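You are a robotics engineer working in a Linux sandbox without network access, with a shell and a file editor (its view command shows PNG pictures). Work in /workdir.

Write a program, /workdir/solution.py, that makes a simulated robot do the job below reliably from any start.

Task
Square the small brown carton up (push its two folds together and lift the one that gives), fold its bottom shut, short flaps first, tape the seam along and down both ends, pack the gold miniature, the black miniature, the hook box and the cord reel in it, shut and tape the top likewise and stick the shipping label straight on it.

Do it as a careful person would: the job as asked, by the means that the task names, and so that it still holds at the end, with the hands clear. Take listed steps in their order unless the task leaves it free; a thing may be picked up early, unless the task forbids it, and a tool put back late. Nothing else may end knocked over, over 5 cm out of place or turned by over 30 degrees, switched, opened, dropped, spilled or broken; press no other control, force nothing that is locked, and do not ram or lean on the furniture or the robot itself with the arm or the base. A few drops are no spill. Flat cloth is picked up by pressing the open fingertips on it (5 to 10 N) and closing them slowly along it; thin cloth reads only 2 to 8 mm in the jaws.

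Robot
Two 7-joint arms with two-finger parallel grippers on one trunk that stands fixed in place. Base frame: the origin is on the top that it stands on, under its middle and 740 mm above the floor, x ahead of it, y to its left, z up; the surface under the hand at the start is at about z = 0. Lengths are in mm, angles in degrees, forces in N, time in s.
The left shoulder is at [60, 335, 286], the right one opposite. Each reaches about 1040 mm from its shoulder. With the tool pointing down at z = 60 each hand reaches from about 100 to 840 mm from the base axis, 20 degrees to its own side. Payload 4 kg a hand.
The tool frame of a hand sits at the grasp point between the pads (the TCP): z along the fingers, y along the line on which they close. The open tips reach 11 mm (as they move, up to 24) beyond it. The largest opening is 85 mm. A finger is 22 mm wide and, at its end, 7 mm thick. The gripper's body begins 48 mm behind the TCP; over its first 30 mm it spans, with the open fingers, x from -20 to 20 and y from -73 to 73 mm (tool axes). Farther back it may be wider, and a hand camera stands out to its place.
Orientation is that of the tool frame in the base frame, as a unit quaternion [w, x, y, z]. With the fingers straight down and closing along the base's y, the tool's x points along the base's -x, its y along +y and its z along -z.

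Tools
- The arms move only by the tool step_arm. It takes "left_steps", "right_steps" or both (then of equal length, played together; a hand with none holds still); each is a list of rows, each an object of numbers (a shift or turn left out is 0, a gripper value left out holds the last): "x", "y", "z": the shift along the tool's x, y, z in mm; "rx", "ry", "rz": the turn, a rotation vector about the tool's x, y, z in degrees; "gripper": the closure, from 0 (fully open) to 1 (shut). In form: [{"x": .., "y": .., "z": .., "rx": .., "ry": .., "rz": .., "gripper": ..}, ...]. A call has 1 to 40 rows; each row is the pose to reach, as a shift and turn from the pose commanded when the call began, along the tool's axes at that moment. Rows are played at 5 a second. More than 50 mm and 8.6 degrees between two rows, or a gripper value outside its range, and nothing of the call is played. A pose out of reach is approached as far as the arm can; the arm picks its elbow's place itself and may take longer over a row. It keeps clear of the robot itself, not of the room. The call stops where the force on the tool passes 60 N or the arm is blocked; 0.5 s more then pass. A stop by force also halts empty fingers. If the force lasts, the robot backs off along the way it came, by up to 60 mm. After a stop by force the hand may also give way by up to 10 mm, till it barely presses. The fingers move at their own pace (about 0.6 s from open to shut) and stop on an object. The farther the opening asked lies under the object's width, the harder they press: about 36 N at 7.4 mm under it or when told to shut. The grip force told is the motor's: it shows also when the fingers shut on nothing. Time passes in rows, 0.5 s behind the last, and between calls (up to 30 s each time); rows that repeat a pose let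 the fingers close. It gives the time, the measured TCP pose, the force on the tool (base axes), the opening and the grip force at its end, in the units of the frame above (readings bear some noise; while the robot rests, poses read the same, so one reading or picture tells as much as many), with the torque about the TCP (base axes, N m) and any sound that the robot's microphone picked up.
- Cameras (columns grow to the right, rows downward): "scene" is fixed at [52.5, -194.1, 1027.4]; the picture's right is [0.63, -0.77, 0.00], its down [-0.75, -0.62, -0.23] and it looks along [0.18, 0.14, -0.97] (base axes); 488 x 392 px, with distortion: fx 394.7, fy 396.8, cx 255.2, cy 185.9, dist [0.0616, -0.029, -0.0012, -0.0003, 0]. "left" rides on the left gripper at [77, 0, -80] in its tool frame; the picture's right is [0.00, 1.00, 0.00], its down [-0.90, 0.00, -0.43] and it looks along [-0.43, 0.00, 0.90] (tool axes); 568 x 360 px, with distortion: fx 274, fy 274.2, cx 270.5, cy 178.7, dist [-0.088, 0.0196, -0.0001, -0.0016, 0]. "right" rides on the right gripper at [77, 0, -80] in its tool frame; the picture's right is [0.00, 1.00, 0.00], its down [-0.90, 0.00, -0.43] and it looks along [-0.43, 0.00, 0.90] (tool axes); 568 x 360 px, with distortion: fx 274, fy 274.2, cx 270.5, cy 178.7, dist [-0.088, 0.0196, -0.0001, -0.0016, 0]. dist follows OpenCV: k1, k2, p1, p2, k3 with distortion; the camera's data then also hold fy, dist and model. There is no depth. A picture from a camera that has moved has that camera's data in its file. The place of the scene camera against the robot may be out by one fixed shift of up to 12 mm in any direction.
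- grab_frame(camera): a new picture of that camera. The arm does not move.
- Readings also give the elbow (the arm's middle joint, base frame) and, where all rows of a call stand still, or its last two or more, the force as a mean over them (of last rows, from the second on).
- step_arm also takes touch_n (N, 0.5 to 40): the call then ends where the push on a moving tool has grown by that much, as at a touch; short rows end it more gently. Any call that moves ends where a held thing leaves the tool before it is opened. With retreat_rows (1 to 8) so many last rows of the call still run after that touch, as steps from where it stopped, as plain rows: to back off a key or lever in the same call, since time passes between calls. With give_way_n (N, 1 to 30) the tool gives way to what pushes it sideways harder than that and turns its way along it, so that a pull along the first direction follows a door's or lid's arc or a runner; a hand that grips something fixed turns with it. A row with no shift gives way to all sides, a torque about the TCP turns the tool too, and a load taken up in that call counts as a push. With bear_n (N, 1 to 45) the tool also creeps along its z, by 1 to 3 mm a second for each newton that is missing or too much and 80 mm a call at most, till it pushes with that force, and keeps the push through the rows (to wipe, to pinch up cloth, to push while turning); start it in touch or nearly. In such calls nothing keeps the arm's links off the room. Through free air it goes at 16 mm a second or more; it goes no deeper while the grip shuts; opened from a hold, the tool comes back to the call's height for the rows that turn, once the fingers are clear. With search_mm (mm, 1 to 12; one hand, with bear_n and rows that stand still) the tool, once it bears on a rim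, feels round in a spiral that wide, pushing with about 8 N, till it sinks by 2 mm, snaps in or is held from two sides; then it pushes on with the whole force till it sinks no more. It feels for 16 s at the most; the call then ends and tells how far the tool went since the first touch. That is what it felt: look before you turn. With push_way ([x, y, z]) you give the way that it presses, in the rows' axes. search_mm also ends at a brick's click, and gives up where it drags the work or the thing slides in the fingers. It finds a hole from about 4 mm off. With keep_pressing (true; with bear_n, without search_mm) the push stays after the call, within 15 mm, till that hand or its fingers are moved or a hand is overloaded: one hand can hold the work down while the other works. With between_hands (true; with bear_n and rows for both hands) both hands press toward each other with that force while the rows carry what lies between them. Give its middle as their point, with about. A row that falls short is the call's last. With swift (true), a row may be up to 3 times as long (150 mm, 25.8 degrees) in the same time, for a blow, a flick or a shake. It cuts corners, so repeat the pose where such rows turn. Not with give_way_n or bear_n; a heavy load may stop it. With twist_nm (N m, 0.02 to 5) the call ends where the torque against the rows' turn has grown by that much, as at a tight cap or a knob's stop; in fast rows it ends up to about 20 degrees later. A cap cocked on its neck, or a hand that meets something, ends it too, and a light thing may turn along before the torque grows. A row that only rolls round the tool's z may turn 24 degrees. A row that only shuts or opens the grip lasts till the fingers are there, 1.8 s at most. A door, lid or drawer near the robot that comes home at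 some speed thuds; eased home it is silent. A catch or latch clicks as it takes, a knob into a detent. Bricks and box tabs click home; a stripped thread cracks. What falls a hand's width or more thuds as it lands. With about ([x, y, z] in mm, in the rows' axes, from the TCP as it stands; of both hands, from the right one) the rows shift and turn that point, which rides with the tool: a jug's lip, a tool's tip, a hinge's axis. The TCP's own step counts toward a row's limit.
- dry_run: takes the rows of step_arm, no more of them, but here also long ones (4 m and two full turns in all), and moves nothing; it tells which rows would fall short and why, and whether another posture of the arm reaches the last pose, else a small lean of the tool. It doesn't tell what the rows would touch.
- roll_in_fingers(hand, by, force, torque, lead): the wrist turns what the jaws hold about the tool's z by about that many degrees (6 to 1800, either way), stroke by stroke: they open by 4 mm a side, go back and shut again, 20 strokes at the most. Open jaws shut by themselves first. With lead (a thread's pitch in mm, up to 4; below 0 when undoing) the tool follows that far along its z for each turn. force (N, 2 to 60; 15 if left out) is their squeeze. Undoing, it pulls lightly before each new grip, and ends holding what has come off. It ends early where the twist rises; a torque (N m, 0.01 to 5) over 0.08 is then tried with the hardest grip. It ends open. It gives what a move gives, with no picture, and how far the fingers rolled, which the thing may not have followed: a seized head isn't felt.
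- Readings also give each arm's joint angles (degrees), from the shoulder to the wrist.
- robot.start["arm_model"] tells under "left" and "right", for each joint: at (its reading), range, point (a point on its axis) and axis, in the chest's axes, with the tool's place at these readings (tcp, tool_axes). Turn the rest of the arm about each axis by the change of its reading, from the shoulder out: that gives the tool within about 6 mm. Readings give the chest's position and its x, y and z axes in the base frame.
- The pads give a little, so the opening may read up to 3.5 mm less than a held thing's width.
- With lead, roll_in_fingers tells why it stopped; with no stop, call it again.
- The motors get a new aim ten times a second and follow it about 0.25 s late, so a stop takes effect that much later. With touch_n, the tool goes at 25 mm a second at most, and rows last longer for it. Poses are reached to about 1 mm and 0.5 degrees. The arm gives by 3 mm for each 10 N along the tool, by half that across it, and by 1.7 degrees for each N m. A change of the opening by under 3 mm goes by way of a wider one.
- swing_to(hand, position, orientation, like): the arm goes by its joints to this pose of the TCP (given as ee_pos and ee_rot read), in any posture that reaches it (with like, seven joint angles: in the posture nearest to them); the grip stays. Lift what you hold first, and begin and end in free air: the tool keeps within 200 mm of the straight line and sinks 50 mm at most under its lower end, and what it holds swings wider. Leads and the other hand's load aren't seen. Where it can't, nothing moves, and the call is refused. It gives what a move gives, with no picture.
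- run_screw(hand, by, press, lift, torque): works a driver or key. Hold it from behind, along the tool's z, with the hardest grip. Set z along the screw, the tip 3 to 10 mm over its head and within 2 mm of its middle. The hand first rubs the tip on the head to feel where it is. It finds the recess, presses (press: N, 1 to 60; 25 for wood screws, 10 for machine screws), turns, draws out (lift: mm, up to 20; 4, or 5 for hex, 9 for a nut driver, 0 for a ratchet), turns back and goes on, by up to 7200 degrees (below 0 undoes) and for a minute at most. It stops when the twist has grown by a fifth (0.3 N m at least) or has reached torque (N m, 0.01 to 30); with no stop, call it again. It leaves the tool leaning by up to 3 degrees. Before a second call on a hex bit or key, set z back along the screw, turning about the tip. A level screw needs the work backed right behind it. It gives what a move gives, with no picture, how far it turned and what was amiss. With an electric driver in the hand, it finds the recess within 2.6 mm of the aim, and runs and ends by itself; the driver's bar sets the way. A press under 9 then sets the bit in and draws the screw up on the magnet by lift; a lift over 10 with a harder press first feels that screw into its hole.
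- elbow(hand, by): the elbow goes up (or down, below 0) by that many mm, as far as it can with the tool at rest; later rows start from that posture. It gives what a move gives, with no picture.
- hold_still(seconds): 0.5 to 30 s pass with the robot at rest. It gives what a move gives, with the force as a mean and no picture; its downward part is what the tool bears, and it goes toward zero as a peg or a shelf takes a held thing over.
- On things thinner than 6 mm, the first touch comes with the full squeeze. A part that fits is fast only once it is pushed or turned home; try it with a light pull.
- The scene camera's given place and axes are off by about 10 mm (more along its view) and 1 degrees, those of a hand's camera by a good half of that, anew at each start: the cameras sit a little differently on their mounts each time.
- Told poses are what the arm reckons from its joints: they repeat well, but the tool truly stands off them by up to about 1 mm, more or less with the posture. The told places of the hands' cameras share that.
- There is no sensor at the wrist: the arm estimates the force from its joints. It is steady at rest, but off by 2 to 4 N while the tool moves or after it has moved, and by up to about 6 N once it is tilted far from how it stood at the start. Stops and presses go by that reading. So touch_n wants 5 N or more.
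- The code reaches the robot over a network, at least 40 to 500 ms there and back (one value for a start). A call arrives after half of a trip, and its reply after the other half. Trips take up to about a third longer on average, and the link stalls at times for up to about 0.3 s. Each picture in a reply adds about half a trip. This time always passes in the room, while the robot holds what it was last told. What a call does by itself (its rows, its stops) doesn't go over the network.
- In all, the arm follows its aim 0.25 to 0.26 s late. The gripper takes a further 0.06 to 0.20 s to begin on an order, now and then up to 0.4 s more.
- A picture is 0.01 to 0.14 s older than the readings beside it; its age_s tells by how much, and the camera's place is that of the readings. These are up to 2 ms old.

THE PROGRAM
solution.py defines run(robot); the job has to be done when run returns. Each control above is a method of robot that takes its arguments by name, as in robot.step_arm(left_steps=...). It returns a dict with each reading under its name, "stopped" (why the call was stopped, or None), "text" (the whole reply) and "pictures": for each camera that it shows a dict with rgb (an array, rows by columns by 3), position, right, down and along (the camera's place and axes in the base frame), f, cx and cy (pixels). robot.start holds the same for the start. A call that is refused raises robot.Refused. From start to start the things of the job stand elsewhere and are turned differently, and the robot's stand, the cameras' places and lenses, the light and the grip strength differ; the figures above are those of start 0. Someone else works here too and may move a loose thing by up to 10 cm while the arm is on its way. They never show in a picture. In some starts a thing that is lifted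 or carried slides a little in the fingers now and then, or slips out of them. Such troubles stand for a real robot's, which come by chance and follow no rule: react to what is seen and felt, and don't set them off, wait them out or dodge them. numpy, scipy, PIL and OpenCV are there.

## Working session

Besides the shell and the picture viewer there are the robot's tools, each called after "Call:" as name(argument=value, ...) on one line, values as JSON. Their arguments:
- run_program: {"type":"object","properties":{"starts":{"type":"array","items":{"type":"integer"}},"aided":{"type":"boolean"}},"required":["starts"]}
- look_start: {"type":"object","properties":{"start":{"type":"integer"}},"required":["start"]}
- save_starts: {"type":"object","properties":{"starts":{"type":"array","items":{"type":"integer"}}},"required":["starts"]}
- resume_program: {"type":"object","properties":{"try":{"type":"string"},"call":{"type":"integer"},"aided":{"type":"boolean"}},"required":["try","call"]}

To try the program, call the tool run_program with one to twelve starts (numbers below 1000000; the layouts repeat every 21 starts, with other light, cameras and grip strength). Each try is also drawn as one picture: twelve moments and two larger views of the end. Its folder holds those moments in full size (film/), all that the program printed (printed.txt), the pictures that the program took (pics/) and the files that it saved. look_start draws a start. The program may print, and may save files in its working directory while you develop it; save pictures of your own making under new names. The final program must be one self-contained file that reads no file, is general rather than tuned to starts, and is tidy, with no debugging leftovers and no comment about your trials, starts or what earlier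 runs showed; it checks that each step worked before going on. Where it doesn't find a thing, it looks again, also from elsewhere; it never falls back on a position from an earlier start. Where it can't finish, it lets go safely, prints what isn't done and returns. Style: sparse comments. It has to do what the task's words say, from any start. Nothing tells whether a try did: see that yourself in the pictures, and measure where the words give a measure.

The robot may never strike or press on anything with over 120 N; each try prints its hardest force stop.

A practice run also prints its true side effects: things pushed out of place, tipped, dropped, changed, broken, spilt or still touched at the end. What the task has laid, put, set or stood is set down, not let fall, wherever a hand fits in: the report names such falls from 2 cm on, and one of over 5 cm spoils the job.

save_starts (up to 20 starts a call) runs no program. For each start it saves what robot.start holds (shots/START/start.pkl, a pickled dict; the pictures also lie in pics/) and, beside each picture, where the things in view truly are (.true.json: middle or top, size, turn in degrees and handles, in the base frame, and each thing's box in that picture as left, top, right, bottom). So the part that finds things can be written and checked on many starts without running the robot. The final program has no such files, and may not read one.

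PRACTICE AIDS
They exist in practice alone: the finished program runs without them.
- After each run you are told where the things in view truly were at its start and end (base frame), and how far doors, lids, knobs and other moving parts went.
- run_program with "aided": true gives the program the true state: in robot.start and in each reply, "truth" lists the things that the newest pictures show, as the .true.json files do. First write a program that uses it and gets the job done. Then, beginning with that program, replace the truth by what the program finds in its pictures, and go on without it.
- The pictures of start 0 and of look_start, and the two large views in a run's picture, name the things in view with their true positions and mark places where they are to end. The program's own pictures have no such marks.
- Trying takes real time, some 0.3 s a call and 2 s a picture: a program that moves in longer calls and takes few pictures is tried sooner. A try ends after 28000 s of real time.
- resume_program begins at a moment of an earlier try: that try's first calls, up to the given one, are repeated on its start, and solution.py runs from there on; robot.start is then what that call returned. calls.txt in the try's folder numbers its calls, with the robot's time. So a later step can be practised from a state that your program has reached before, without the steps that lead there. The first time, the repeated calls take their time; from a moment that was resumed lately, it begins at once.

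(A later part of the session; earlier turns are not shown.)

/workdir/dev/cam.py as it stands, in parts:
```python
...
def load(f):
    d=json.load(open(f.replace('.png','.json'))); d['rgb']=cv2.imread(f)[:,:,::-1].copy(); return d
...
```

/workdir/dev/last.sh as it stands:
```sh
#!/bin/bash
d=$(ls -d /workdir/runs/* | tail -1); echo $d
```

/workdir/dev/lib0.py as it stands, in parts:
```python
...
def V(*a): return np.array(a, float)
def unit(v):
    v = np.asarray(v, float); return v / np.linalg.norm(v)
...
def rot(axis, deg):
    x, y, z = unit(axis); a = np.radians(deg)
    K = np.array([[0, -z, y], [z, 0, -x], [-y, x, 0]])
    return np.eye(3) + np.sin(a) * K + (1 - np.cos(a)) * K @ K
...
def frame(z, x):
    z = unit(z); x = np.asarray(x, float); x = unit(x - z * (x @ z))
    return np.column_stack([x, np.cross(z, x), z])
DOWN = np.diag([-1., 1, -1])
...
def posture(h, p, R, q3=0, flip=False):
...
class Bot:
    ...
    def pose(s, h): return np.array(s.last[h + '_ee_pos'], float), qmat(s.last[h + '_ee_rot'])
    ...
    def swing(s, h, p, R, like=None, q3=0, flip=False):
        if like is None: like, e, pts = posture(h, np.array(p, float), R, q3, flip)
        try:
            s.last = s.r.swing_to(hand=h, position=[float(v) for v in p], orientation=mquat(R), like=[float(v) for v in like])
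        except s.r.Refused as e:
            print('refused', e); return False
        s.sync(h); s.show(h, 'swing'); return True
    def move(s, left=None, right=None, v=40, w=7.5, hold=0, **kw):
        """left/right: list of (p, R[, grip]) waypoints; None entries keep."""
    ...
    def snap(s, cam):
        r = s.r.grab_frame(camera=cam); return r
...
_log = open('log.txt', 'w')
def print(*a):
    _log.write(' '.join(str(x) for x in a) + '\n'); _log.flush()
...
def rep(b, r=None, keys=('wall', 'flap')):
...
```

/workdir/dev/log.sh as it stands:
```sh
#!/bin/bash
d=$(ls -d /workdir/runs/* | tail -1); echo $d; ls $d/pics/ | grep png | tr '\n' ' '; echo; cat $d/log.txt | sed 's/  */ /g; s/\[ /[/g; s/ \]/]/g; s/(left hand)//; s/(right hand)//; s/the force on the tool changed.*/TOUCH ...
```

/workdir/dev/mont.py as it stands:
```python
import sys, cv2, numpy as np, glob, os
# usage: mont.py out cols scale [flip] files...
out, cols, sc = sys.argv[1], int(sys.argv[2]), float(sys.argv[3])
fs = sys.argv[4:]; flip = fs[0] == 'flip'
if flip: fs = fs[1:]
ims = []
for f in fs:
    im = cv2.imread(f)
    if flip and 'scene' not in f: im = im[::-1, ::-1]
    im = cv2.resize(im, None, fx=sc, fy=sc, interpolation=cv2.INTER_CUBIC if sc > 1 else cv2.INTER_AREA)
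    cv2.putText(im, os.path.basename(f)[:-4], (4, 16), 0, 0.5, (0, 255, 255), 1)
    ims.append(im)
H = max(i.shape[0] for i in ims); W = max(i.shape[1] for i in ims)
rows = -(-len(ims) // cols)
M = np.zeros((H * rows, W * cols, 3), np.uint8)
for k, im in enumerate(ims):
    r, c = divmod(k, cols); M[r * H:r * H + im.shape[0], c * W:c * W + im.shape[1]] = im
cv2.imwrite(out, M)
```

View /workdir/a.png

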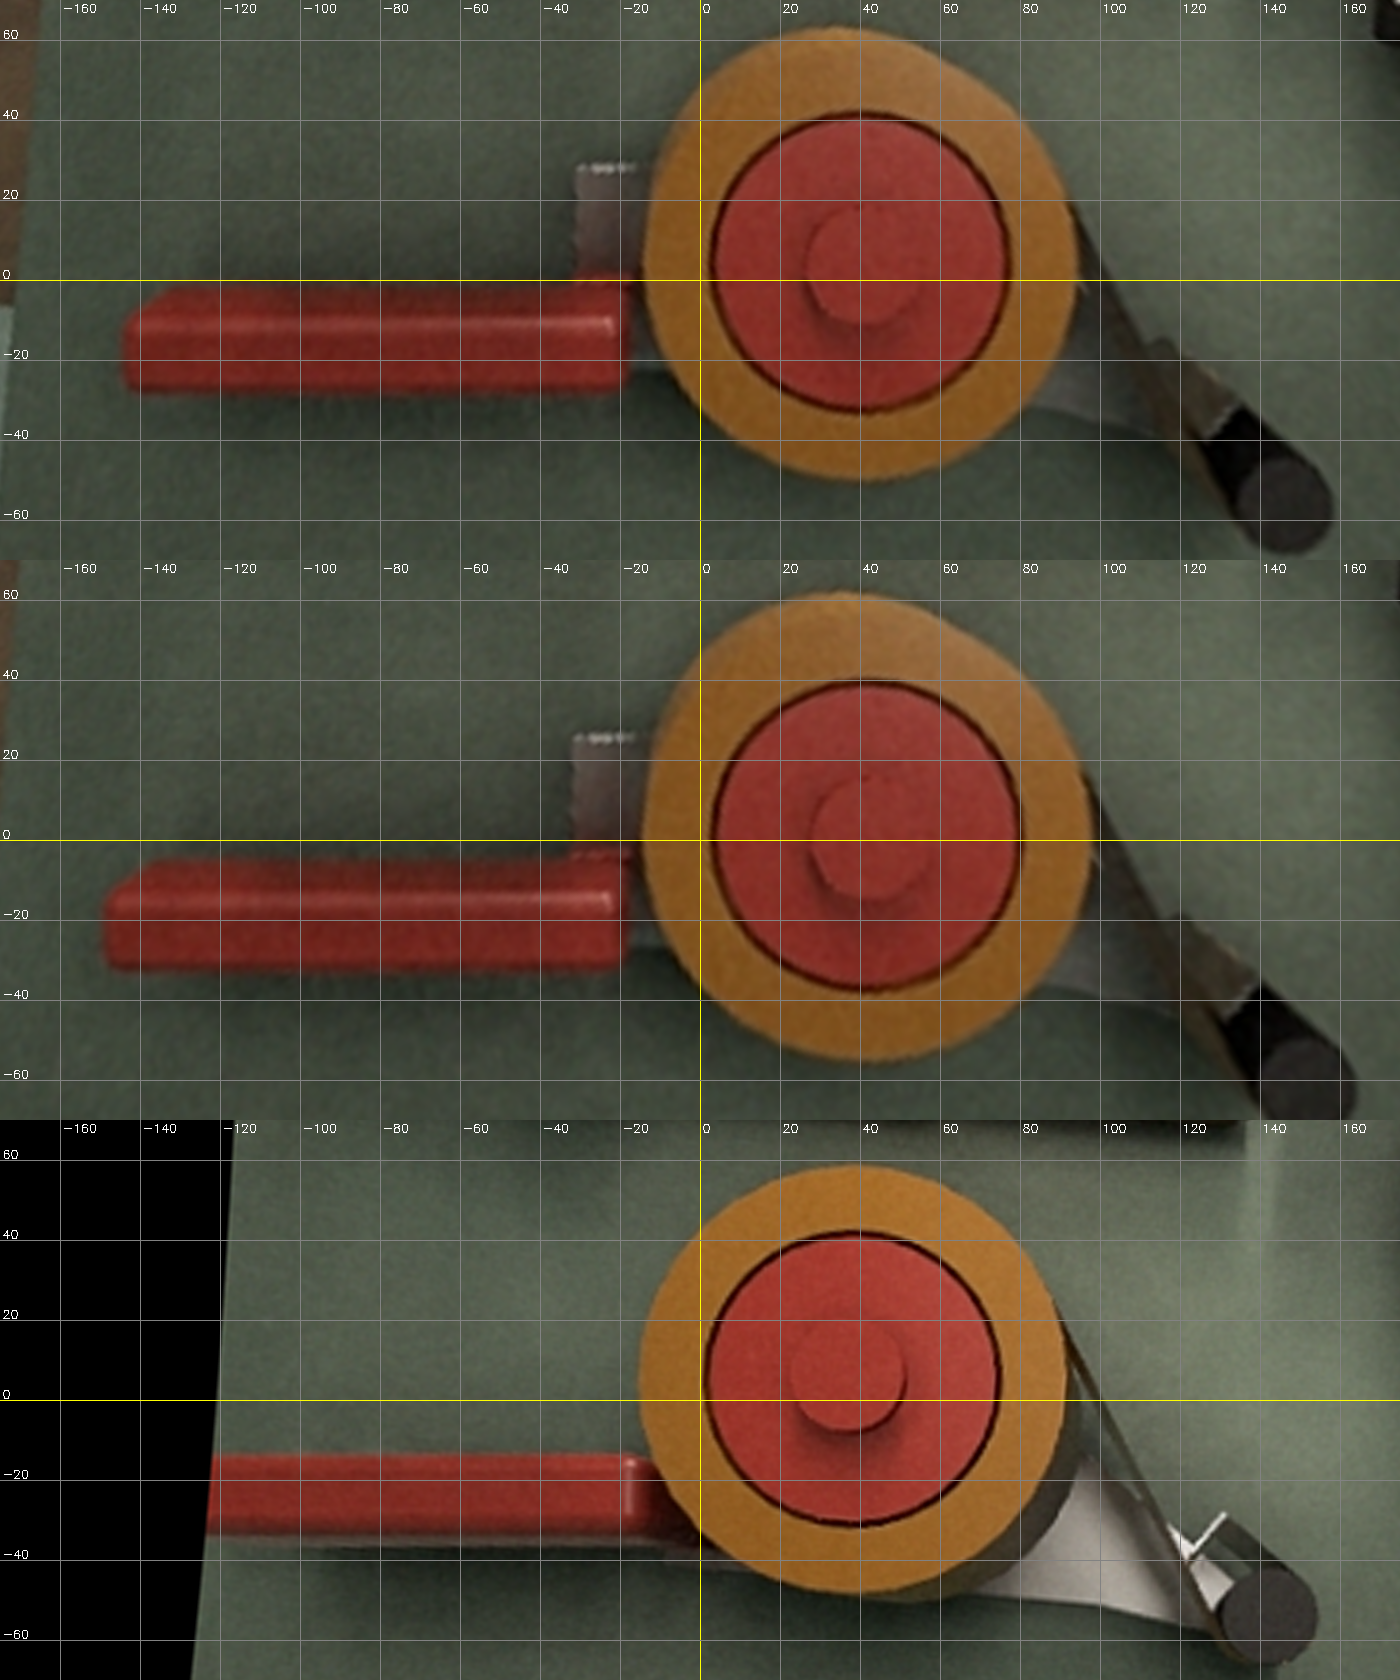

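```bash
cd /workdir; cat > dev/k0.py <<'EOF'
import os; os.chdir('/tmp')
exec(open('/workdir/dev/lib0.py').read().replace("def print(*a):","def print_(*a):"))
EOF
cat > /tmp/t.py <<'EOF'
exec(open('/workdir/dev/k0.py').read())
ex=rot(Z,5)@X; ey=np.cross(Z,ex); c=V(130,-481,29)
for g in (0,30,45,55):
    a=np.radians(g)
    for s in (1,-1):
        R=frame(np.sin(a)*ex-np.cos(a)*Z, s*ex)
        for d in (0,100):
          for q3 in (0,40,-40):
            p=c-52*ex-17*ey+d*Z
            q,e,pts=posture('right',p,R,q3)
            if s==1: print(g,s,d,np.round(q),round(e,4),pts[3].round(),pts[5].round())
EOF
python3 /tmp/t.py; python3 -c "
import pickle; d=pickle.load(open('/workdir/shots/8/start.pkl','rb')); print([j['range'] for j in d['arm_model']['right']['joints']] if 'joints' in d['arm_model']['right'] else d['arm_model']['right'])"
```

```text
0 1 0 [-84.  30.   0. 157.   0.  -7.  89.] 0.0 [  77. -539.  651.] [  80. -502.  339.]
0 1 0 [-57.  34.  40. 158.  77. -21.  20.] 0.0 [ 185. -532.  633.] [  80. -502.  339.]
0 1 0 [-111.   37.  -40.  156.  -77.  -23.  158.] 0.0 [ -37. -560.  625.] [  80. -503.  339.]
0 1 100 [-84.   1.   0. 147.   0.  32.  89.] 0.0 [  56. -340.  706.] [  80. -502.  439.]
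0 1 100 [-45.   0.  40. 148.  -0.  32.  90.] 0.0 [  60. -339.  707.] [  80. -502.  439.]
0 1 100 [-123.    3.  -40.  146.    4.   32.   85.] 0.0 [  44. -341.  706.] [  80. -502.  439.]
30 1 0 [-126.   40.    0.  148.  -60.   26. -167.] 0.0001 [-103. -544.  609.] [ -74. -516.  297.]
30 1 0 [ -98.   46.   40.  149.  -69.   50. -149.] 0.0 [  11. -629.  578.] [ -74. -516.  297.]
30 1 0 [-154.   49.  -40.  146.   23.   12.  102.] 0.0 [-226. -459.  567.] [ -75. -516.  297.]
30 1 100 [-126.   16.    0.  143.  -31.   46.  158.] 0.0 [ -13. -420.  690.] [ -75. -516.  397.]
30 1 100 [-94.  18.  40. 144. -39.  54. 172.] 0.0001 [  43. -465.  684.] [ -75. -516.  397.]
30 1 100 [-158.   21.  -40.  142.  -18.   40.  139.] 0.0001 [ -80. -378.  680.] [ -75. -516.  397.]
45 1 0 [-136.   49.    0.  139.  -45.   39. -172.] 0.0 [-175. -547.  559.] [-138. -521.  248.]
45 1 0 [-107.   57.   40.  140.  -60.   66. -147.] 0.0 [ -51. -666.  513.] [-138. -521.  248.]
45 1 0 [-165.   60.  -40.  138.   10.   27.  126.] 0.0 [-291. -415.  501.] [-138. -521.  248.]
45 1 100 [-136.   29.    0.  138.  -32.   56.  170.] 0.0 [ -91. -467.  654.] [-138. -521.  348.]
45 1 100 [-107.   33.   40.  139.  -41.   69. -171.] 0.0 [ -14. -553.  635.] [-138. -521.  348.]
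45 1 100 [-166.   36.  -40.  137.  -14.   46.  143.] 0.0 [-180. -384.  628.] [-138. -521.  348.]
55 1 0 [-140.   57.    0.  132.  -39.   48. -173.] 0.0 [-214. -550.  517.] [-173. -524.  207.]
55 1 0 [-111.   65.   40.  133.  -56.   76. -146.] 0.0 [ -81. -686.  461.] [-173. -524.  207.]
55 1 0 [-170.   68.  -40.  131.    8.   37.  131.] 0.0 [-323. -392.  449.] [-173. -525.  206.]
55 1 100 [-140.   38.    0.  134.  -32.   62.  175.] 0.0 [-143. -491.  618.] [-173. -524.  307.]
55 1 100 [-112.   44.   40.  135.  -41.   78. -163.] 0.0001 [ -54. -600.  588.] [-173. -524.  307.]
55 1 100 [-169.   46.  -40.  133.  -12.   51.  144.] 0.0 [-238. -381.  579.] [-173. -524.  306.]
{'at': [-0.7, 20.05, -37.41, 88.5, 12.42, 75.66, 141.86], 'range': [[-175.0, 175.0], [-126.0, 126.0], [-175.0, 175.0], [2.0, 145.0], [-175.0, 175.0], [-117.0, 117.0], [-175.0, 175.0]], 'point': [[60.0, -330.0, -128.3], [59.9, -335.4, 0.0], [132.0, -342.6, 197.7], [200.5, -338.4, 396.6], [355.8, -208.6, 346.4], [436.5, -145.2, 320.1], [436.4, -145.0, 152.7]], 'axis': [[0.0, 0.0, 1.0], [0.0122, 0.9999, 0.0], [-0.3428, 0.0042, -0.9394], [-0.5609, 0.8012, 0.2083], [-0.7623, -0.598, 0.2476], [-0.6173, 0.7868, -0.0001], [-0.0002, 0.0, 1.0]], 'slides': [False, False, False, False, False, False, False], 'tcp': [436.4, -145.0, 10.6], 'tool_axes': [[-1.0, 0.0004, -0.0002], [0.0004, 1.0, 0.0], [0.0002, 0.0, -1.0]]}
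```

```bash
cd /workdir; cat >> dev/lib0.py <<'EOF'

def lookat(cam, target, up):
    """tool pose whose camera sits at cam and looks at target; 'up' is the side the tool's x points to."""
    a = unit(np.asarray(target, float) - cam); R = frame(a, up) @ rot(Y, 25.46)
    return np.asarray(cam, float) - R @ V(77, 0, -80), R
def gunpose(roller, t, beta):
    s, c = np.sin(np.radians(beta)), np.cos(np.radians(beta))
    ex = -(c * t + s * Z); ez = np.cross(Z, t); G = np.column_stack([ex, np.cross(ez, ex), ez])
    return np.asarray(roller, float) - G @ V(141.5, -50.5, 0), G
GR = frame(V(1, 0, -1), X); GP = V(-52, -17, 0)
def ghand(c, G): return c + G @ GP, G @ GR
EOF
cat > /tmp/t.py <<'EOF'
exec(open('/workdir/dev/k0.py').read())
for r,be in (((200,-60,60),60),((200,-160,26),60),((200,-160,26),145),((300,42,55),105),((300,-202,55),35),((300,-202,146),35),((300,42,146),105)):
    p,R=ghand(*gunpose(r,-Y,be))
    for q3 in (0,-40):
        q,e,pts=posture('right',p,R,q3); print(r,be,np.round(q),round(e,4),pts[3].round(),pts[5].round())
p,R=lookat(V(230,150,150),V(200,-110,20),Z); print(p,posture('left',p,R)[:2])
p,R=lookat(V(60,60,200),V(200,-110,20),Z); print(p,posture('left',p,R)[:2])
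p,R=lookat(V(380,20,150),V(200,-110,20),Z); print(p,posture('left',p,R))
EOF
python3 /tmp/t.py
```

```text
(200, -60, 60) 60 [ 14.  23.   0. 116. -31.  86.  14.] 0.0 [ 222. -294.  672.] [ 419. -237.  434.]
(200, -60, 60) 60 [-15.  29. -40. 115. -22.  77.  -3.] 0.0001 [ 254. -388.  655.] [ 419. -237.  434.]
(200, -160, 26) 60 [ -1.  26.   0. 120. -20.  83.  26.] 0.0 [ 247. -340.  663.] [ 419. -337.  400.]
(200, -160, 26) 60 [-30.  33. -40. 119. -10.  78.   6.] 0.0 [ 251. -449.  641.] [ 419. -337.  400.]
(200, -160, 26) 145 [ 56.  69.   0.  60. -16. 115. -78.] 0.0 [287.  -8. 434.] [419. 197. 235.]
(200, -160, 26) 145 [  40.   76.  -40.   59.    6.  113. -101.] 0.0 [376. -72. 391.] [419. 197. 235.]
(300, 42, 55) 105 [ 48.  63.   0.  33. -28. 122. -61.] 0.0001 [315. -56. 478.] [519. 181. 445.]
(300, 42, 55) 105 [ 39.  67. -40.  32.   0. 119. -74.] 0.0 [363. -92. 455.] [519. 181. 445.]
(300, -202, 55) 35 [-23.  47.   0.  96. -15. 101.  54.] 0.0 [ 343. -454.  571.] [ 519. -521.  319.]
(300, -202, 55) 35 [-46.  55. -40.  95.  -2.  97.  27.] 0.0001 [ 293. -583.  528.] [ 519. -521.  319.]
(300, -202, 146) 35 [-23.  38.   0.  93. -17. 113.  50.] 0.0 [ 298. -435.  617.] [ 519. -521.  410.]
(300, -202, 146) 35 [-46.  45. -40.  92.  -8. 108.  26.] 0.0 [ 259. -549.  585.] [ 519. -521.  410.]
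(300, 42, 146) 105 [ 48.  75.   0. -12. -51. 149. -91.] 0.0 [336. -31. 392.] [519. 181. 536.]
(300, 42, 146) 105 [ 45.  67. -40.  12.  -3. 136. -81.] 0.0001 [338. -63. 455.] [519. 181. 536.]
[221.   71.8  71.7] (array([ -14.4,   87.6,    0. ,  136.3,  -75.2,   74.9, -137.9]), np.float64(1.3182095791835042e-07))
[ 97.7  14.2 106.1] (array([151. ,  75.4,   0. , 152.2, -86.6, -73. , -49.4]), np.float64(5.526646421156237e-05))
[320.7 -22.8  66.5] (array([ 18.5,  77.1,   0. ,  78.7, -55.1,  99.2, 160.3]), np.float64(1.8622593889479806e-07), array([[ 60. , 330. , 157.6],
       [ 61.7, 335.1, 285.9],
       [258.2, 276. , 332.8],
       [450.6, 204.9, 379.6],
       [529.4, 171.7, 189.5],
       [570.6, 157.8,  92.8],
       [435.5,  60.1,  78.6]]))
```

```bash
cd /workdir; cat > /tmp/t.py <<'EOF'
exec(open('/workdir/dev/k0.py').read())
t=unit(V(-1,-1,0))
for r,be in (((235,-60,60),75),((235,-60,26),75),((165,-130,26),75),((165,-130,26),110),((165,-130,26),145)):
    p,R=ghand(*gunpose(r,t,be))
    for q3 in (0,-40):
        q,e,pts=posture('right',p,R,q3); print(r,be,np.round(q),round(e,4),pts[3].round(),pts[5].round())
for c in (V(110,60,190),V(150,90,200),V(180,100,180)):
  p,R=lookat(c,V(200,-110,20),Z); print(p,posture('left',p,R)[:2])
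  p,R=lookat(c,V(200,-110,20),-Z); print(p,posture('left',p,R)[:2])
EOF
python3 /tmp/t.py
```

```text
(235, -60, 60) 75 [ 12.  10.   0. 128. -48.  69. -22.] 0.0 [ 133. -319.  700.] [ 337. -267.  467.]
(235, -60, 60) 75 [-22.  14. -40. 127. -43.  62. -30.] 0.0 [ 148. -372.  695.] [ 337. -267.  467.]
(235, -60, 26) 75 [ 13.  15.   0. 131. -51.  64. -16.] 0.0 [ 166. -312.  693.] [ 337. -267.  433.]
(235, -60, 26) 75 [-20.  20. -40. 130. -43.  54. -27.] 0.0001 [ 187. -383.  684.] [ 337. -267.  433.]
(165, -130, 26) 75 [ -2.   7.   0. 143. -42.  67.  -7.] 0.0 [ 107. -337.  704.] [ 267. -337.  433.]
(165, -130, 26) 75 [-38.  10. -40. 142. -39.  62. -13.] 0.0 [ 108. -377.  701.] [ 267. -337.  433.]
(165, -130, 26) 110 [ 23.  31.   0. 110. -36.  78. -57.] 0.0001 [ 262. -248.  646.] [ 442. -163.  402.]
(165, -130, 26) 110 [ -3.  38. -40. 109. -19.  68. -77.] 0.0 [ 316. -352.  619.] [ 442. -163.  402.]
(165, -130, 26) 145 [ 30.  65.   0.  73. -33. 102. -87.] 0.0 [ 392. -144.  467.] [572. -32. 235.]
(165, -130, 26) 145 [  11.   72.  -40.   72.   -7.   93. -111.] 0.0 [ 453. -258.  419.] [572. -32. 235.]
[136.   10.8  93.9] (array([ 137.6,  109.2,    0. ,  166.6,  -75. , -105.5,  -91.7]), np.float64(2.8259423967019378e-05))
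[157.8 -30.3 146.6] (array([ 80.5,  12.2,   0. , 135.5,  34.9,  12.5, 128.8]), np.float64(5.7403873005278405e-05))
[163.6  35.4 104.3] (array([  7.3, 158.7,   0. , 178.8, -75.9, 112.6, -22.5]), np.float64(0.0071491587922986825))
[174.8  -9.4 157.2] (array([  68.6,    8.3,    0. ,  137.8,  -15.5,   11. , -158. ]), np.float64(0.00014173424014058374))
[185.9  37.6  88.4] (array([ -6. , 103.2,   0. , 159.8,  78.4, -88. ,  83.2]), np.float64(4.0482019470716966e-05))
[190.   -4.7 144.3] (array([ 58.6,  11.2,   0. , 141.6, -79.1,  11.8, -77.8]), np.float64(3.3420801092631794e-05))
```

```bash
cd /workdir; cat dev/lib0.py > solution.py; cat >> solution.py <<'EOF'

def run(robot):
    b = Bot(robot)
    def gun(r):
        for t in r['truth']:
            if 'gun' in t['name'] or 'tape' in t['name']: print('   G', {k: v for k, v in t.items() if k not in ('box', 'size')})
    def tq(): print('   F', b.last['right_force'], 'T', b.last['right_torque'], b.last['right_grip_force'], b.last.get('sound'))
    G = rot(Z, 5); c = V(130, -481, 29)
    p, R = ghand(c, G)
    like = V(-136, 29, 0, 138, 148, -56, -10)
    b.swing('right', V(200, -560, 300), rot(Z, -60) @ DOWN, like=V(-60, 10, 0, 110, 130, -50, 0))
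    b.swing('right', p + 120 * Z, R, like=like)
    b.move(right=(None, None, 0.35), hold=2); b.snap('right'); tq()
    b.move(right=(p, R), v=20, hold=1); b.snap('right'); tq()
    b.move(right=(None, None, 1), hold=4); tq()
    b.move(right=(p + 150 * Z, R), v=15, hold=4); tq(); gun(b.snap('right'))
    t = unit(V(-0.5, -0.87, 0))
    p, R = ghand(*gunpose(V(235, -60, 200), t, 70))
    b.swing('right', V(150, -560, 330), rot(Z, 50) @ rot(Y, 35) @ G @ GR, like=V(-90, 10, 0, 130, 130, -60, 60))
    b.swing('right', p, R, like=V(12, 10, 0, 128, 132, -69, 158))
    b.move(right=(None, None), hold=3); tq()
    b.swing('left', *lookat(V(150, 100, 220), V(215, -100, 60), -Z))
    gun(b.snap('left')); gun(b.snap('scene'))
    b.move(right=ghand(*gunpose(V(235, -60, 50), t, 70)), hold=3); tq(); gun(b.snap('left'))
EOF
```

```text
(no output)
```

Call:
run_program(starts=[8], aided=true)

```text
start 8: the program ran to its end; ended at 61 s after 17 calls; force stops 0; side effects: parcel gun is still touched; picture: runs/013_start8/film.png
truly, at the start (base frame, mm): gold miniature middle [143.0, 219.0, 51.0], turned 89.0 degrees; small brown carton inside top [70.0, -71.0, 99.0], turned -90.0 degrees; black miniature middle [208.0, 217.0, 51.0], turned 89.0 degrees; hook box middle [356.0, 213.0, 24.0], turned 89.0 degrees; cord reel middle [277.0, 215.0, 30.0], turned 89.0 degrees; shipping label middle [339.0, -346.0, 75.0], turned -90.0 degrees; carton leaflet middle [540.0, -166.0, 133.0], turned -90.0 degrees; label feeder middle [365.0, -346.0, 38.0], turned -90.0 degrees; small brown carton front top flap middle [214.0, -71.0, 2.0], turned to 0.0 degrees (shut 90.0, open 0.0); small brown carton left top flap middle [210.0, -56.0, 9.0], turned to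 0.0 degrees (shut 90.0, open 0.0); small brown carton back top flap middle [214.0, -261.0, 12.0], turned to 0.0 degrees (shut 90.0, open 0.0); order board middle [253.0, 216.0, 6.0], turned 89.0 degrees; blue team shirt middle [654.0, 221.0, 31.0], its own corners (two of the hem, then the upper outer ends) [[686.0, 232.0, 9.0], [660.0, 239.0, 1.0], [596.0, 307.0, 1.0], [681.0, 121.0, 2.0]], the middle of its top edge [610.0, 204.0, 2.0], 21% lying open; small brown carton left wall middle [115.0, -56.0, 9.0], turned to 2.0 degrees (shut 90.0, open 0.0); small brown carton back wall middle [115.0, -261.0, 12.0], turned to 178.0 degrees (shut 90.0, open 0.0)
truly, at the end (base frame, mm): small brown carton middle [115.0, -71.0, 2.0], turned -90.0 degrees; gold miniature middle [143.0, 219.0, 51.0], turned 89.0 degrees; small brown carton inside top [70.0, -71.0, 99.0], turned -90.0 degrees; black miniature middle [208.0, 217.0, 51.0], turned 89.0 degrees; hook box middle [356.0, 213.0, 24.0], turned 89.0 degrees; cord reel middle [277.0, 215.0, 30.0], turned 89.0 degrees; shipping label middle [339.0, -346.0, 75.0], turned -90.0 degrees; red tape gun middle [243.0, -65.0, 198.0], turned 37.0 degrees; small brown carton left top flap middle [210.0, -56.0, 9.0], turned to 0.0 degrees (shut 90.0, open 0.0); small brown carton left wall middle [115.0, -56.0, 9.0], turned to 2.0 degrees (shut 90.0, open 0.0); small brown carton front top flap middle [214.0, -71.0, 2.0], turned to 0.0 degrees (shut 90.0, open 0.0); small brown carton left bottom flap middle [20.0, -56.0, 9.0], turned to 0.0 degrees (shut 90.0, open 0.0); small brown carton front bottom flap middle [16.0, -71.0, 2.0], turned to 0.0 degrees (shut 90.0, open 0.0); small brown carton back top flap middle [214.0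, -261.0, 12.0], turned to 0.0 degrees (shut 90.0, open 0.0); order board middle [253.0, 216.0, 6.0], turned 89.0 degrees; small brown carton back wall middle [115.0, -261.0, 12.0], turned to 178.0 degrees (shut 90.0, open 0.0)
truly, parts that move: small brown carton front top flap turns from 90 (shut) to 0 (open) degrees: 0 at the start, 0 to 0 on the way, 0 at the end; small brown carton left top flap turns from 90 (shut) to 0 (open) degrees: 0 at the start, 0 to 0 on the way, 0 at the end; small brown carton back top flap turns from 90 (shut) to 0 (open) degrees: 0 at the start, 0 to 0 on the way, 0 at the end; small brown carton left wall turns from 90 (shut) to 0 (open) degrees: 2 at the start, 2 to 2 on the way, 2 at the end; small brown carton back wall turns from 90 (shut) to 0 (open) degrees: 178 at the start, 178 to 178 on the way, 178 at the end; small brown carton back bottom flap turns from 90 (shut) to 0 (open) degrees: 0 at the start, 0 to 0 on the way, 0 at the end; small brown carton right wall turns from 90 (shut) to 0 (open) degrees: 2 at the start, 2 to 2 on the way, 2 at the end; small brown carton right top flap turns from 90 (shut) to 0 (open) degrees: -0 at the start, -0 to -0 on the way, -0 at the end
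```

```bash
cd /workdir; bash dev/log.sh 260; d=$(bash dev/last.sh); python3 dev/mont.py a.png 3 1 $(ls $d/pics/*.png | tail -n +4)
```

```text
/workdir/runs/013_start8
000_left.png 000_right.png 000_scene.png 005_right.png 008_right.png 012_right.png 020_left.png 021_scene.png 023_left.png 
 11.4 swing r p [200.3 -560.1 300.4] d [0. 0. 0.] F [-0.2 0.5 0.1] w 85.1 q [-120 -5 -55 110 175 -73 7] 
 14.8 swing r p [79.8 -502.3 149.] d [0. 0. 0.] F [1.2 -0.7 0.6] w 85.1 q [-133 25 4 137 148 -61 -12] 
 16.2 move r p [79.8 -502.3 149.] d [0. 0. 0.] F [1.3 -0.4 1.] w 55.1 q [-133 25 4 137 148 -61 -12] 
 F [1.3, -0.4, 1.0] T [0.1, 0.24, 0.26] 0.0 None
 18.4 move r p [79.9 -502.8 29.] d [0.2 -0.3 0.] F [1.9 0.3 -0.4] w 55.1 q [-137 50 -1 138 136 -38 8] 
 F [1.9, 0.3, -0.4] T [0.0, 0.25, 0.02] 0.1 None
 20.5 move r p [79.8 -502.8 29.1] d [0.1 -0.3 0.1] F [1.2 -0.1 0.] w 21.8 q [-137 50 -1 138 136 -38 7] 
 F [1.2, -0.1, 0.0] T [0.13, 0.32, 0.2] 23.5 None
 23.8 move r p [79.6 -502.2 179.] d [-0.1 0.3 0.] F [-0.1 0.2 -2.6] w 21.8 q [-131 20 6 135 150 -67 -15] 
 F [-0.1, 0.2, -2.6] T [-0.26, 0.47, 0.08] 22.8 None
 G {'name': 'red tape gun', 'centre': [129.0, -480.0, 179.0], 'yaw': 5.0, 'tilt': 0, 'foot_top_z': [149.0, 208.0], 'handles': [[38.0, -506.0, 179.0]]}
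 30.1 swing r p [149.3 -560.5 330.1] d [0. 0. 0.] F [0.1 -0.3 -4.2] w 21.8 q [-174 -14 -78 104 164 -90 -28] 
 40.9 swing r p [217.4 -89.9 393.] d [0. 0. 0.] F [-1.7 -0.2 -2.9] w 21.8 q [11 3 -1 107 139 -97 152] 
 42.3 move r p [217.5 -90.1 393.1] d [0.1 -0.2 0.1] F [-1.3 -0.4 -3.] w 21.8 q [11 3 -1 107 139 -97 152] 
 F [-1.3, -0.4, -3.0] T [0.03, -0.15, -0.16] 23.2 None
 59.2 swing l p [183. -0.2 183.5] d [0. 0. 0.] F [-0.9 -1.5 2.2] w 85.1 q [59 3 -9 139 -7 11 -170] 
 G {'name': 'red tape gun', 'centre': [243.0, -65.0, 347.0], 'yaw': 37.0, 'tilt': 83, 'foot_top_z': [179.0, 515.0], 'handles': [[208.0, -99.0, 429.0]]}
 G {'name': 'red tape gun', 'centre': [243.0, -65.0, 347.0], 'yaw': 37.0, 'tilt': 83, 'foot_top_z': [179.0, 515.0], 'handles': [[208.0, -99.0, 429.0]]}
 61.4 move r p [217.9 -90. 243.6] d [0.2 0.1 0.3] F [-2. -1.9 -2.9] w 22.6 q [10 16 -2 124 138 -74 171] 
 F [-2.0, -1.9, -2.9] T [0.24, -0.11, -0.31] 22.4 None
 G {'name': 'red tape gun', 'centre': [243.0, -65.0, 198.0], 'yaw': 37.0, 'tilt': 83, 'foot_top_z': [30.0, 365.0], 'handles': [[208.0, -99.0, 280.0]]}
```

View /workdir/a.png

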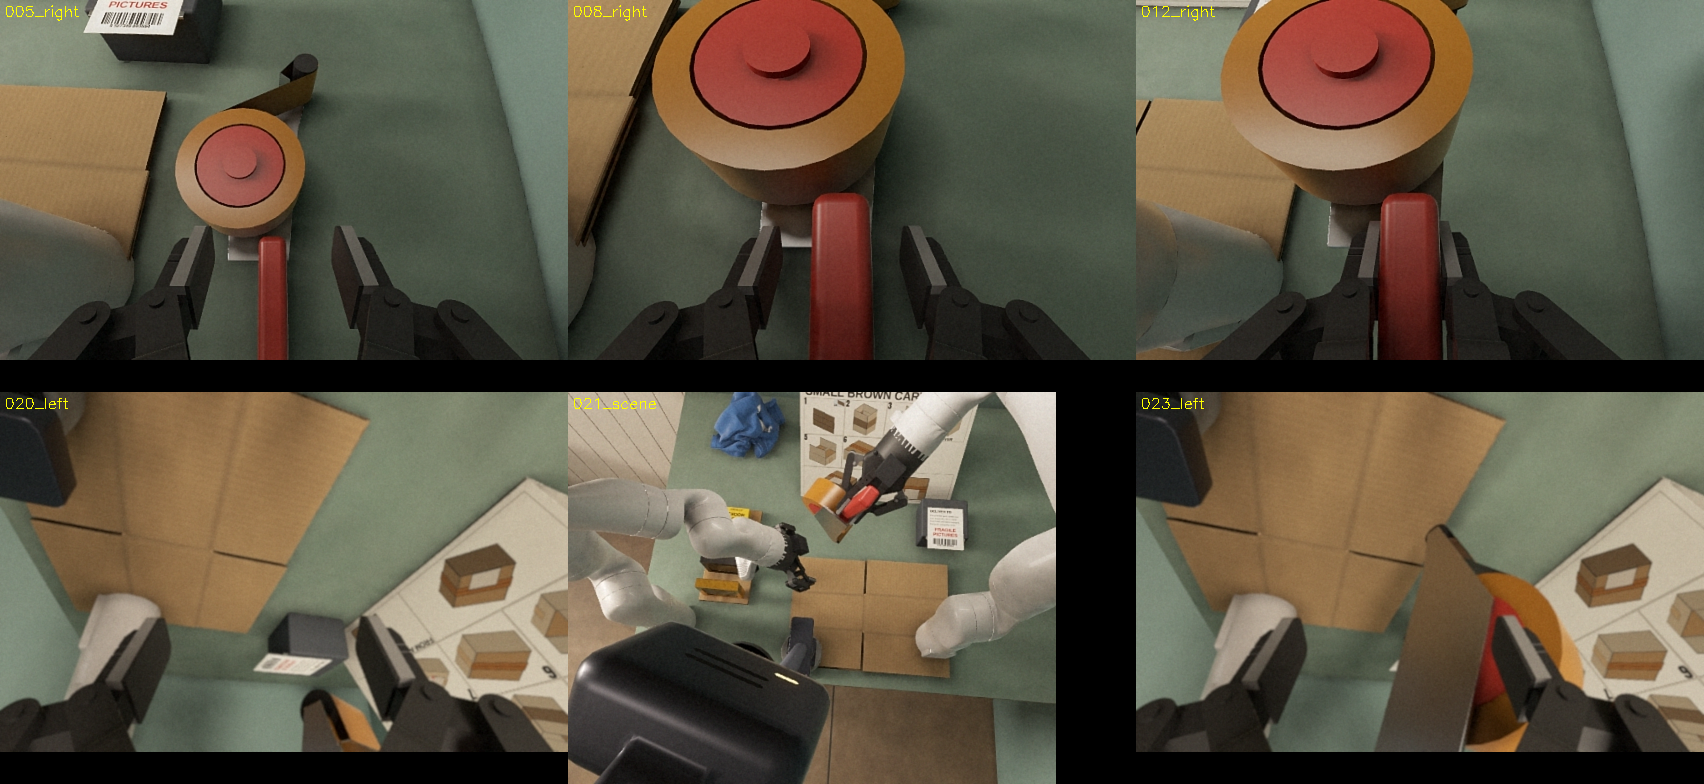

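```bash
cd /workdir; cat dev/lib0.py > solution.py; cat >> solution.py <<'EOF'

def run(robot):
    b = Bot(robot)
    def gun(r):
        for t in r['truth']:
            if 'gun' in t['name'] or 'tape' in t['name']: print('   G', {k: v for k, v in t.items() if k not in ('box', 'size')})
    def tq(): print('   F', b.last['right_force'], 'T', b.last['right_torque'], b.last['right_grip_force'], b.last.get('sound'))
    t = unit(V(-0.5, -0.87, 0))
    b.swing('left', *lookat(V(380, 150, 130), V(215, -100, 40), Z))
    r0 = V(235, -60, 0)
    H = lambda s, z, be=70: ghand(*gunpose(r0 + s * t + z * Z, t, be))
    b.move(right=H(0, 36), hold=3); tq(); gun(b.snap('left'))
    b.move(right=H(0, 10), v=3, touch_n=6); tq(); print(b.last['text'])
    z = b.pose('right')[0][2] - H(0, 0)[0][2]; print('z', z)
    b.move(right=H(0, z - 1.5), hold=3); tq(); b.snap('left')
    for s in (10, 30, 60, 100):
        b.move(right=H(s, z - 1.5), v=5, hold=2); tq(); rep(b); gun(b.snap('left'))
    for s, h in ((100, 10), (100, 25), (90, 30), (80, 35), (70, 45), (70, 80)):
        b.move(right=H(s, z + h), v=5, hold=2); tq(); rep(b); b.snap('left')
    print(b.last['text'])
    gun(b.snap('scene'))
EOF
```

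```text
(no output)
```

Call:
resume_program(try="013_start8", call=12, aided=true)

```text
start 8: the program ran to its end; ended at 67 s after 27 calls; force stops 0; side effects: parcel gun is still touched; picture: runs/014_start8/film.png
truly, at the start (base frame, mm): gold miniature middle [143.0, 219.0, 51.0], turned 89.0 degrees; small brown carton inside top [70.0, -71.0, 99.0], turned -90.0 degrees; black miniature middle [208.0, 217.0, 51.0], turned 89.0 degrees; hook box middle [356.0, 213.0, 24.0], turned 89.0 degrees; cord reel middle [277.0, 215.0, 30.0], turned 89.0 degrees; shipping label middle [339.0, -346.0, 75.0], turned -90.0 degrees; carton leaflet middle [540.0, -166.0, 133.0], turned -90.0 degrees; label feeder middle [365.0, -346.0, 38.0], turned -90.0 degrees; small brown carton front top flap middle [214.0, -71.0, 2.0], turned to 0.0 degrees (shut 90.0, open 0.0); small brown carton left top flap middle [210.0, -56.0, 9.0], turned to 0.0 degrees (shut 90.0, open 0.0); small brown carton back top flap middle [214.0, -261.0, 12.0], turned to 0.0 degrees (shut 90.0, open 0.0); order board middle [253.0, 216.0, 6.0], turned 89.0 degrees; blue team shirt middle [654.0, 221.0, 31.0], its own corners (two of the hem, then the upper outer ends) [[686.0, 232.0, 9.0], [660.0, 239.0, 1.0], [596.0, 307.0, 1.0], [681.0, 121.0, 2.0]], the middle of its top edge [610.0, 204.0, 2.0], 21% lying open; small brown carton left wall middle [115.0, -56.0, 9.0], turned to 2.0 degrees (shut 90.0, open 0.0); small brown carton back wall middle [115.0, -261.0, 12.0], turned to 178.0 degrees (shut 90.0, open 0.0)
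truly, at the end (base frame, mm): gold miniature middle [143.0, 219.0, 51.0], turned 89.0 degrees; small brown carton inside top [70.0, -71.0, 99.0], turned -90.0 degrees; black miniature middle [208.0, 217.0, 51.0], turned 89.0 degrees; hook box middle [356.0, 213.0, 24.0], turned 89.0 degrees; cord reel middle [277.0, 215.0, 30.0], turned 89.0 degrees; shipping label middle [339.0, -346.0, 75.0], turned -90.0 degrees; red tape gun middle [199.0, -122.0, 252.0], turned 60.0 degrees; small brown carton left top flap middle [210.0, -56.0, 9.0], turned to 0.3 degrees (shut 90.0, open 0.0); small brown carton back top flap middle [214.0, -261.0, 12.0], turned to 0.2 degrees (shut 90.0, open 0.0); small brown carton front top flap middle [214.0, -71.0, 2.0], turned to 0.0 degrees (shut 90.0, open 0.0); small brown carton left wall middle [115.0, -56.0, 9.0], turned to 2.0 degrees (shut 90.0, open 0.0); small brown carton back wall middle [115.0, -261.0, 12.0], turned to 178.0 degrees (shut 90.0, open 0.0); small brown carton left bottom flap middle [20.0, -56.0, 9.0], turned to 0.0 degrees (shut 90.0, open 0.0); small brown carton back bottom flap middle [16.0, -261.0, 12.0], turned to 0.0 degrees (shut 90.0, open 0.0); small brown carton front bottom flap middle [16.0, -71.0, 2.0], turned to 0.0 degrees (shut 90.0, open 0.0); label feeder middle [365.0, -346.0, 38.0], turned -90.0 degrees
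truly, parts that move: small brown carton front top flap turns from 90 (shut) to 0 (open) degrees: 0 at the start, 0 to 0 on the way, 0 at the end; small brown carton left top flap turns from 90 (shut) to 0 (open) degrees: 0 at the start, 0 to 0.4 on the way, 0.3 at the end; small brown carton back top flap turns from 90 (shut) to 0 (open) degrees: 0 at the start, 0 to 0.2 on the way, 0.2 at the end; small brown carton left wall turns from 90 (shut) to 0 (open) degrees: 2 at the start, 2 to 2 on the way, 2 at the end; small brown carton back wall turns from 90 (shut) to 0 (open) degrees: 178 at the start, 178 to 178 on the way, 178 at the end; small brown carton back bottom flap turns from 90 (shut) to 0 (open) degrees: 0 at the start, 0 to 0 on the way, 0 at the end; small brown carton front bottom flap turns from 90 (shut) to 0 (open) degrees: 0 at the start, 0 to 0 on the way, 0 at the end; small brown carton left bottom flap turns from 90 (shut) to 0 (open) degrees: 0 at the start, 0 to 0 on the way, 0 at the end
```

```bash
cd /workdir; bash dev/log.sh 200 | grep -v '^left_\|^right_\|^chest'; d=$(bash dev/last.sh); python3 dev/mont.py a.png 3 1 flip $(ls $d/pics/*left.png | tail -n 12)
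```

```text
/workdir/runs/014_start8
021_left.png 025_left.png 027_left.png 029_left.png 032_left.png 034_left.png 036_left.png 039_left.png 041_left.png 043_left.png 045_left.png 048_left.png 049_scene.png 
refused it found no way there; nothing moved
 44.5 move r p [217.8 -90.3 229.5] d [0.1 -0.2 0.2] F [-1. -0.4 -3.] w 21.8 q [10 18 -2 125 137 -71 173] 
 F [-1.0, -0.4, -3.0] T [-0.01, -0.03, 0.04] 22.3 None
 G {'name': 'red tape gun', 'centre': [234.0, -61.0, 187.0], 'yaw': 61.0, 'tilt': 90, 'foot_top_z': [21.0, 353.0], 'handles': [[210.0, -103.0, 269.0]]}
 46.6 move r p [217.6 -89.7 215.3] d [0. 0. 0.] F [-1.7 -0.4 -1.3] w 21.8 q [10 20 -3 126 136 -69 175] in row 7 : TOUCH
 F [-1.7, -0.4, -1.3] T [0.05, -0.14, -0.04] 22.5 None
time: 46.6
right joints allow a turn about the tool's z of: [360.0, 0.0]
stopped in row 7 : TOUCH
z 22.011803076516827
 48.0 move r p [217.5 -90.9 214.7] d [-0.2 -0.8 0.9] F [-2. -0.2 4.1] w 21.8 q [9 20 -3 127 136 -69 176] 
 F [-2.0, -0.2, 4.1] T [0.17, -0.24, -0.02] 22.8 None
 49.4 move r p [213.4 -99. 214.6] d [0.7 -0.2 0.8] F [-1.5 -0.4 4.1] w 21.8 q [5 19 -7 128 138 -68 176] 
 F [-1.5, -0.4, 4.1] T [0.5, -0.22, -0.08] 23.1 None
 T bW=178 in [70.0, -71.0, 99.0] -90.0 lW=2
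 G {'name': 'red tape gun', 'centre': [230.0, -69.0, 173.0], 'yaw': 60.0, 'tilt': 90, 'foot_top_z': [7.0, 338.0], 'handles': [[206.0, -112.0, 254.0]]}
 51.3 move r p [203.6 -116.2 215.4] d [0.8 -0.1 1.6] F [-1.4 1. 3.3] w 21.8 q [-4 19 -13 130 140 -67 176] 
 F [-1.4, 1.0, 3.3] T [0.57, -0.34, -0.11] 22.6 None
 T bW=178 in [70.0, -71.0, 99.0] -90.0 lW=2
 G {'name': 'red tape gun', 'centre': [220.0, -86.0, 173.0], 'yaw': 61.0, 'tilt': 90, 'foot_top_z': [8.0, 339.0], 'handles': [[196.0, -129.0, 255.0]]}
 53.6 move r p [188.7 -142. 215.9] d [0.9 0.1 2.1] F [-0.1 0.3 6.9] w 21.8 q [-17 18 -23 132 145 -66 177] 
 F [-0.1, 0.3, 6.9] T [0.59, -0.22, -0.08] 23.0 None
 T bW=178 in [70.0, -71.0, 99.0] -90.0 lW=2
 G {'name': 'red tape gun', 'centre': [205.0, -112.0, 174.0], 'yaw': 61.0, 'tilt': 90, 'foot_top_z': [9.0, 340.0], 'handles': [[181.0, -155.0, 255.0]]}
 56.3 move r p [168.7 -176.4 216.6] d [0.8 0.4 2.8] F [-1.1 0.9 9.8] w 21.8 q [-35 18 -36 135 151 -66 177] 
 F [-1.1, 0.9, 9.8] T [0.58, -0.56, -0.13] 22.6 None
 T bW=178 in [70.0, -71.0, 99.0] -90.0 lW=2
 G {'name': 'red tape gun', 'centre': [186.0, -146.0, 175.0], 'yaw': 60.0, 'tilt': 90, 'foot_top_z': [10.0, 341.0], 'handles': [[161.0, -190.0, 256.0]]}
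 57.9 move r p [168.1 -177.4 224.4] d [0.2 -0.6 -0.9] F [-0.8 -1.4 -4.] w 21.8 q [-35 16 -36 134 152 -68 175] 
 F [-0.8, -1.4, -4.0] T [0.22, 0.04, -0.25] 22.7 None
 T bW=178 in [70.0, -71.0, 99.0] -90.0 lW=2
 59.6 move r p [167.8 -177. 239.5] d [-0.1 -0.2 -0.8] F [-0.9 -0.3 -4.] w 21.8 q [-36 14 -36 133 151 -72 174] 
 F [-0.9, -0.3, -4.0] T [0.14, -0.07, -0.17] 22.9 None
 T bW=178 in [70.0, -71.0, 99.0] -90.0 lW=2
 61.2 move r p [173.1 -168.3 244.3] d [0.2 -0.2 -1.] F [-2.2 -1.6 -3.2] w 21.8 q [-35 14 -37 131 150 -73 173] 
 F [-2.2, -1.6, -3.2] T [0.15, -0.26, -0.4] 22.5 None
 T bW=178 in [70.0, -71.0, 99.0] -90.0 lW=2
 62.9 move r p [177.8 -160. 250.] d [-0. -0.6 -0.3] F [-2.5 -2.7 -4.4] w 21.8 q [-33 13 -38 130 149 -73 171] 
 F [-2.5, -2.7, -4.4] T [0.27, -0.37, -0.39] 22.5 None
 T bW=178 in [70.0, -71.0, 99.0] -90.0 lW=2
 64.6 move r p [182.4 -151.1 259.8] d [-0.4 -0.3 -0.5] F [-2.7 -0.3 -4.2] w 21.8 q [-32 12 -38 128 148 -75 169] 
 F [-2.7, -0.3, -4.2] T [0.13, -0.2, -0.17] 22.5 None
 T bW=178 in [70.0, -71.0, 99.0] -90.0 lW=2
 67.0 move r p [182.7 -151.3 294.5] d [-0.1 -0.5 -0.8] F [-1.9 -1.6 -4.3] w 21.8 q [-34 8 -38 125 147 -83 167] 
 F [-1.9, -1.6, -4.3] T [0.3, 0.1, -0.26] 22.9 None
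 T bW=178 in [70.0, -71.0, 99.0] -90.0 lW=2
time: 67.0
right joints allow a turn about the tool's z of: [340.0, -10.0]
 G {'name': 'red tape gun', 'centre': [199.0, -122.0, 252.0], 'yaw': 60.0, 'tilt': 90, 'foot_top_z': [87.0, 418.0], 'handles': [[175.0, -164.0, 334.0]]}
```

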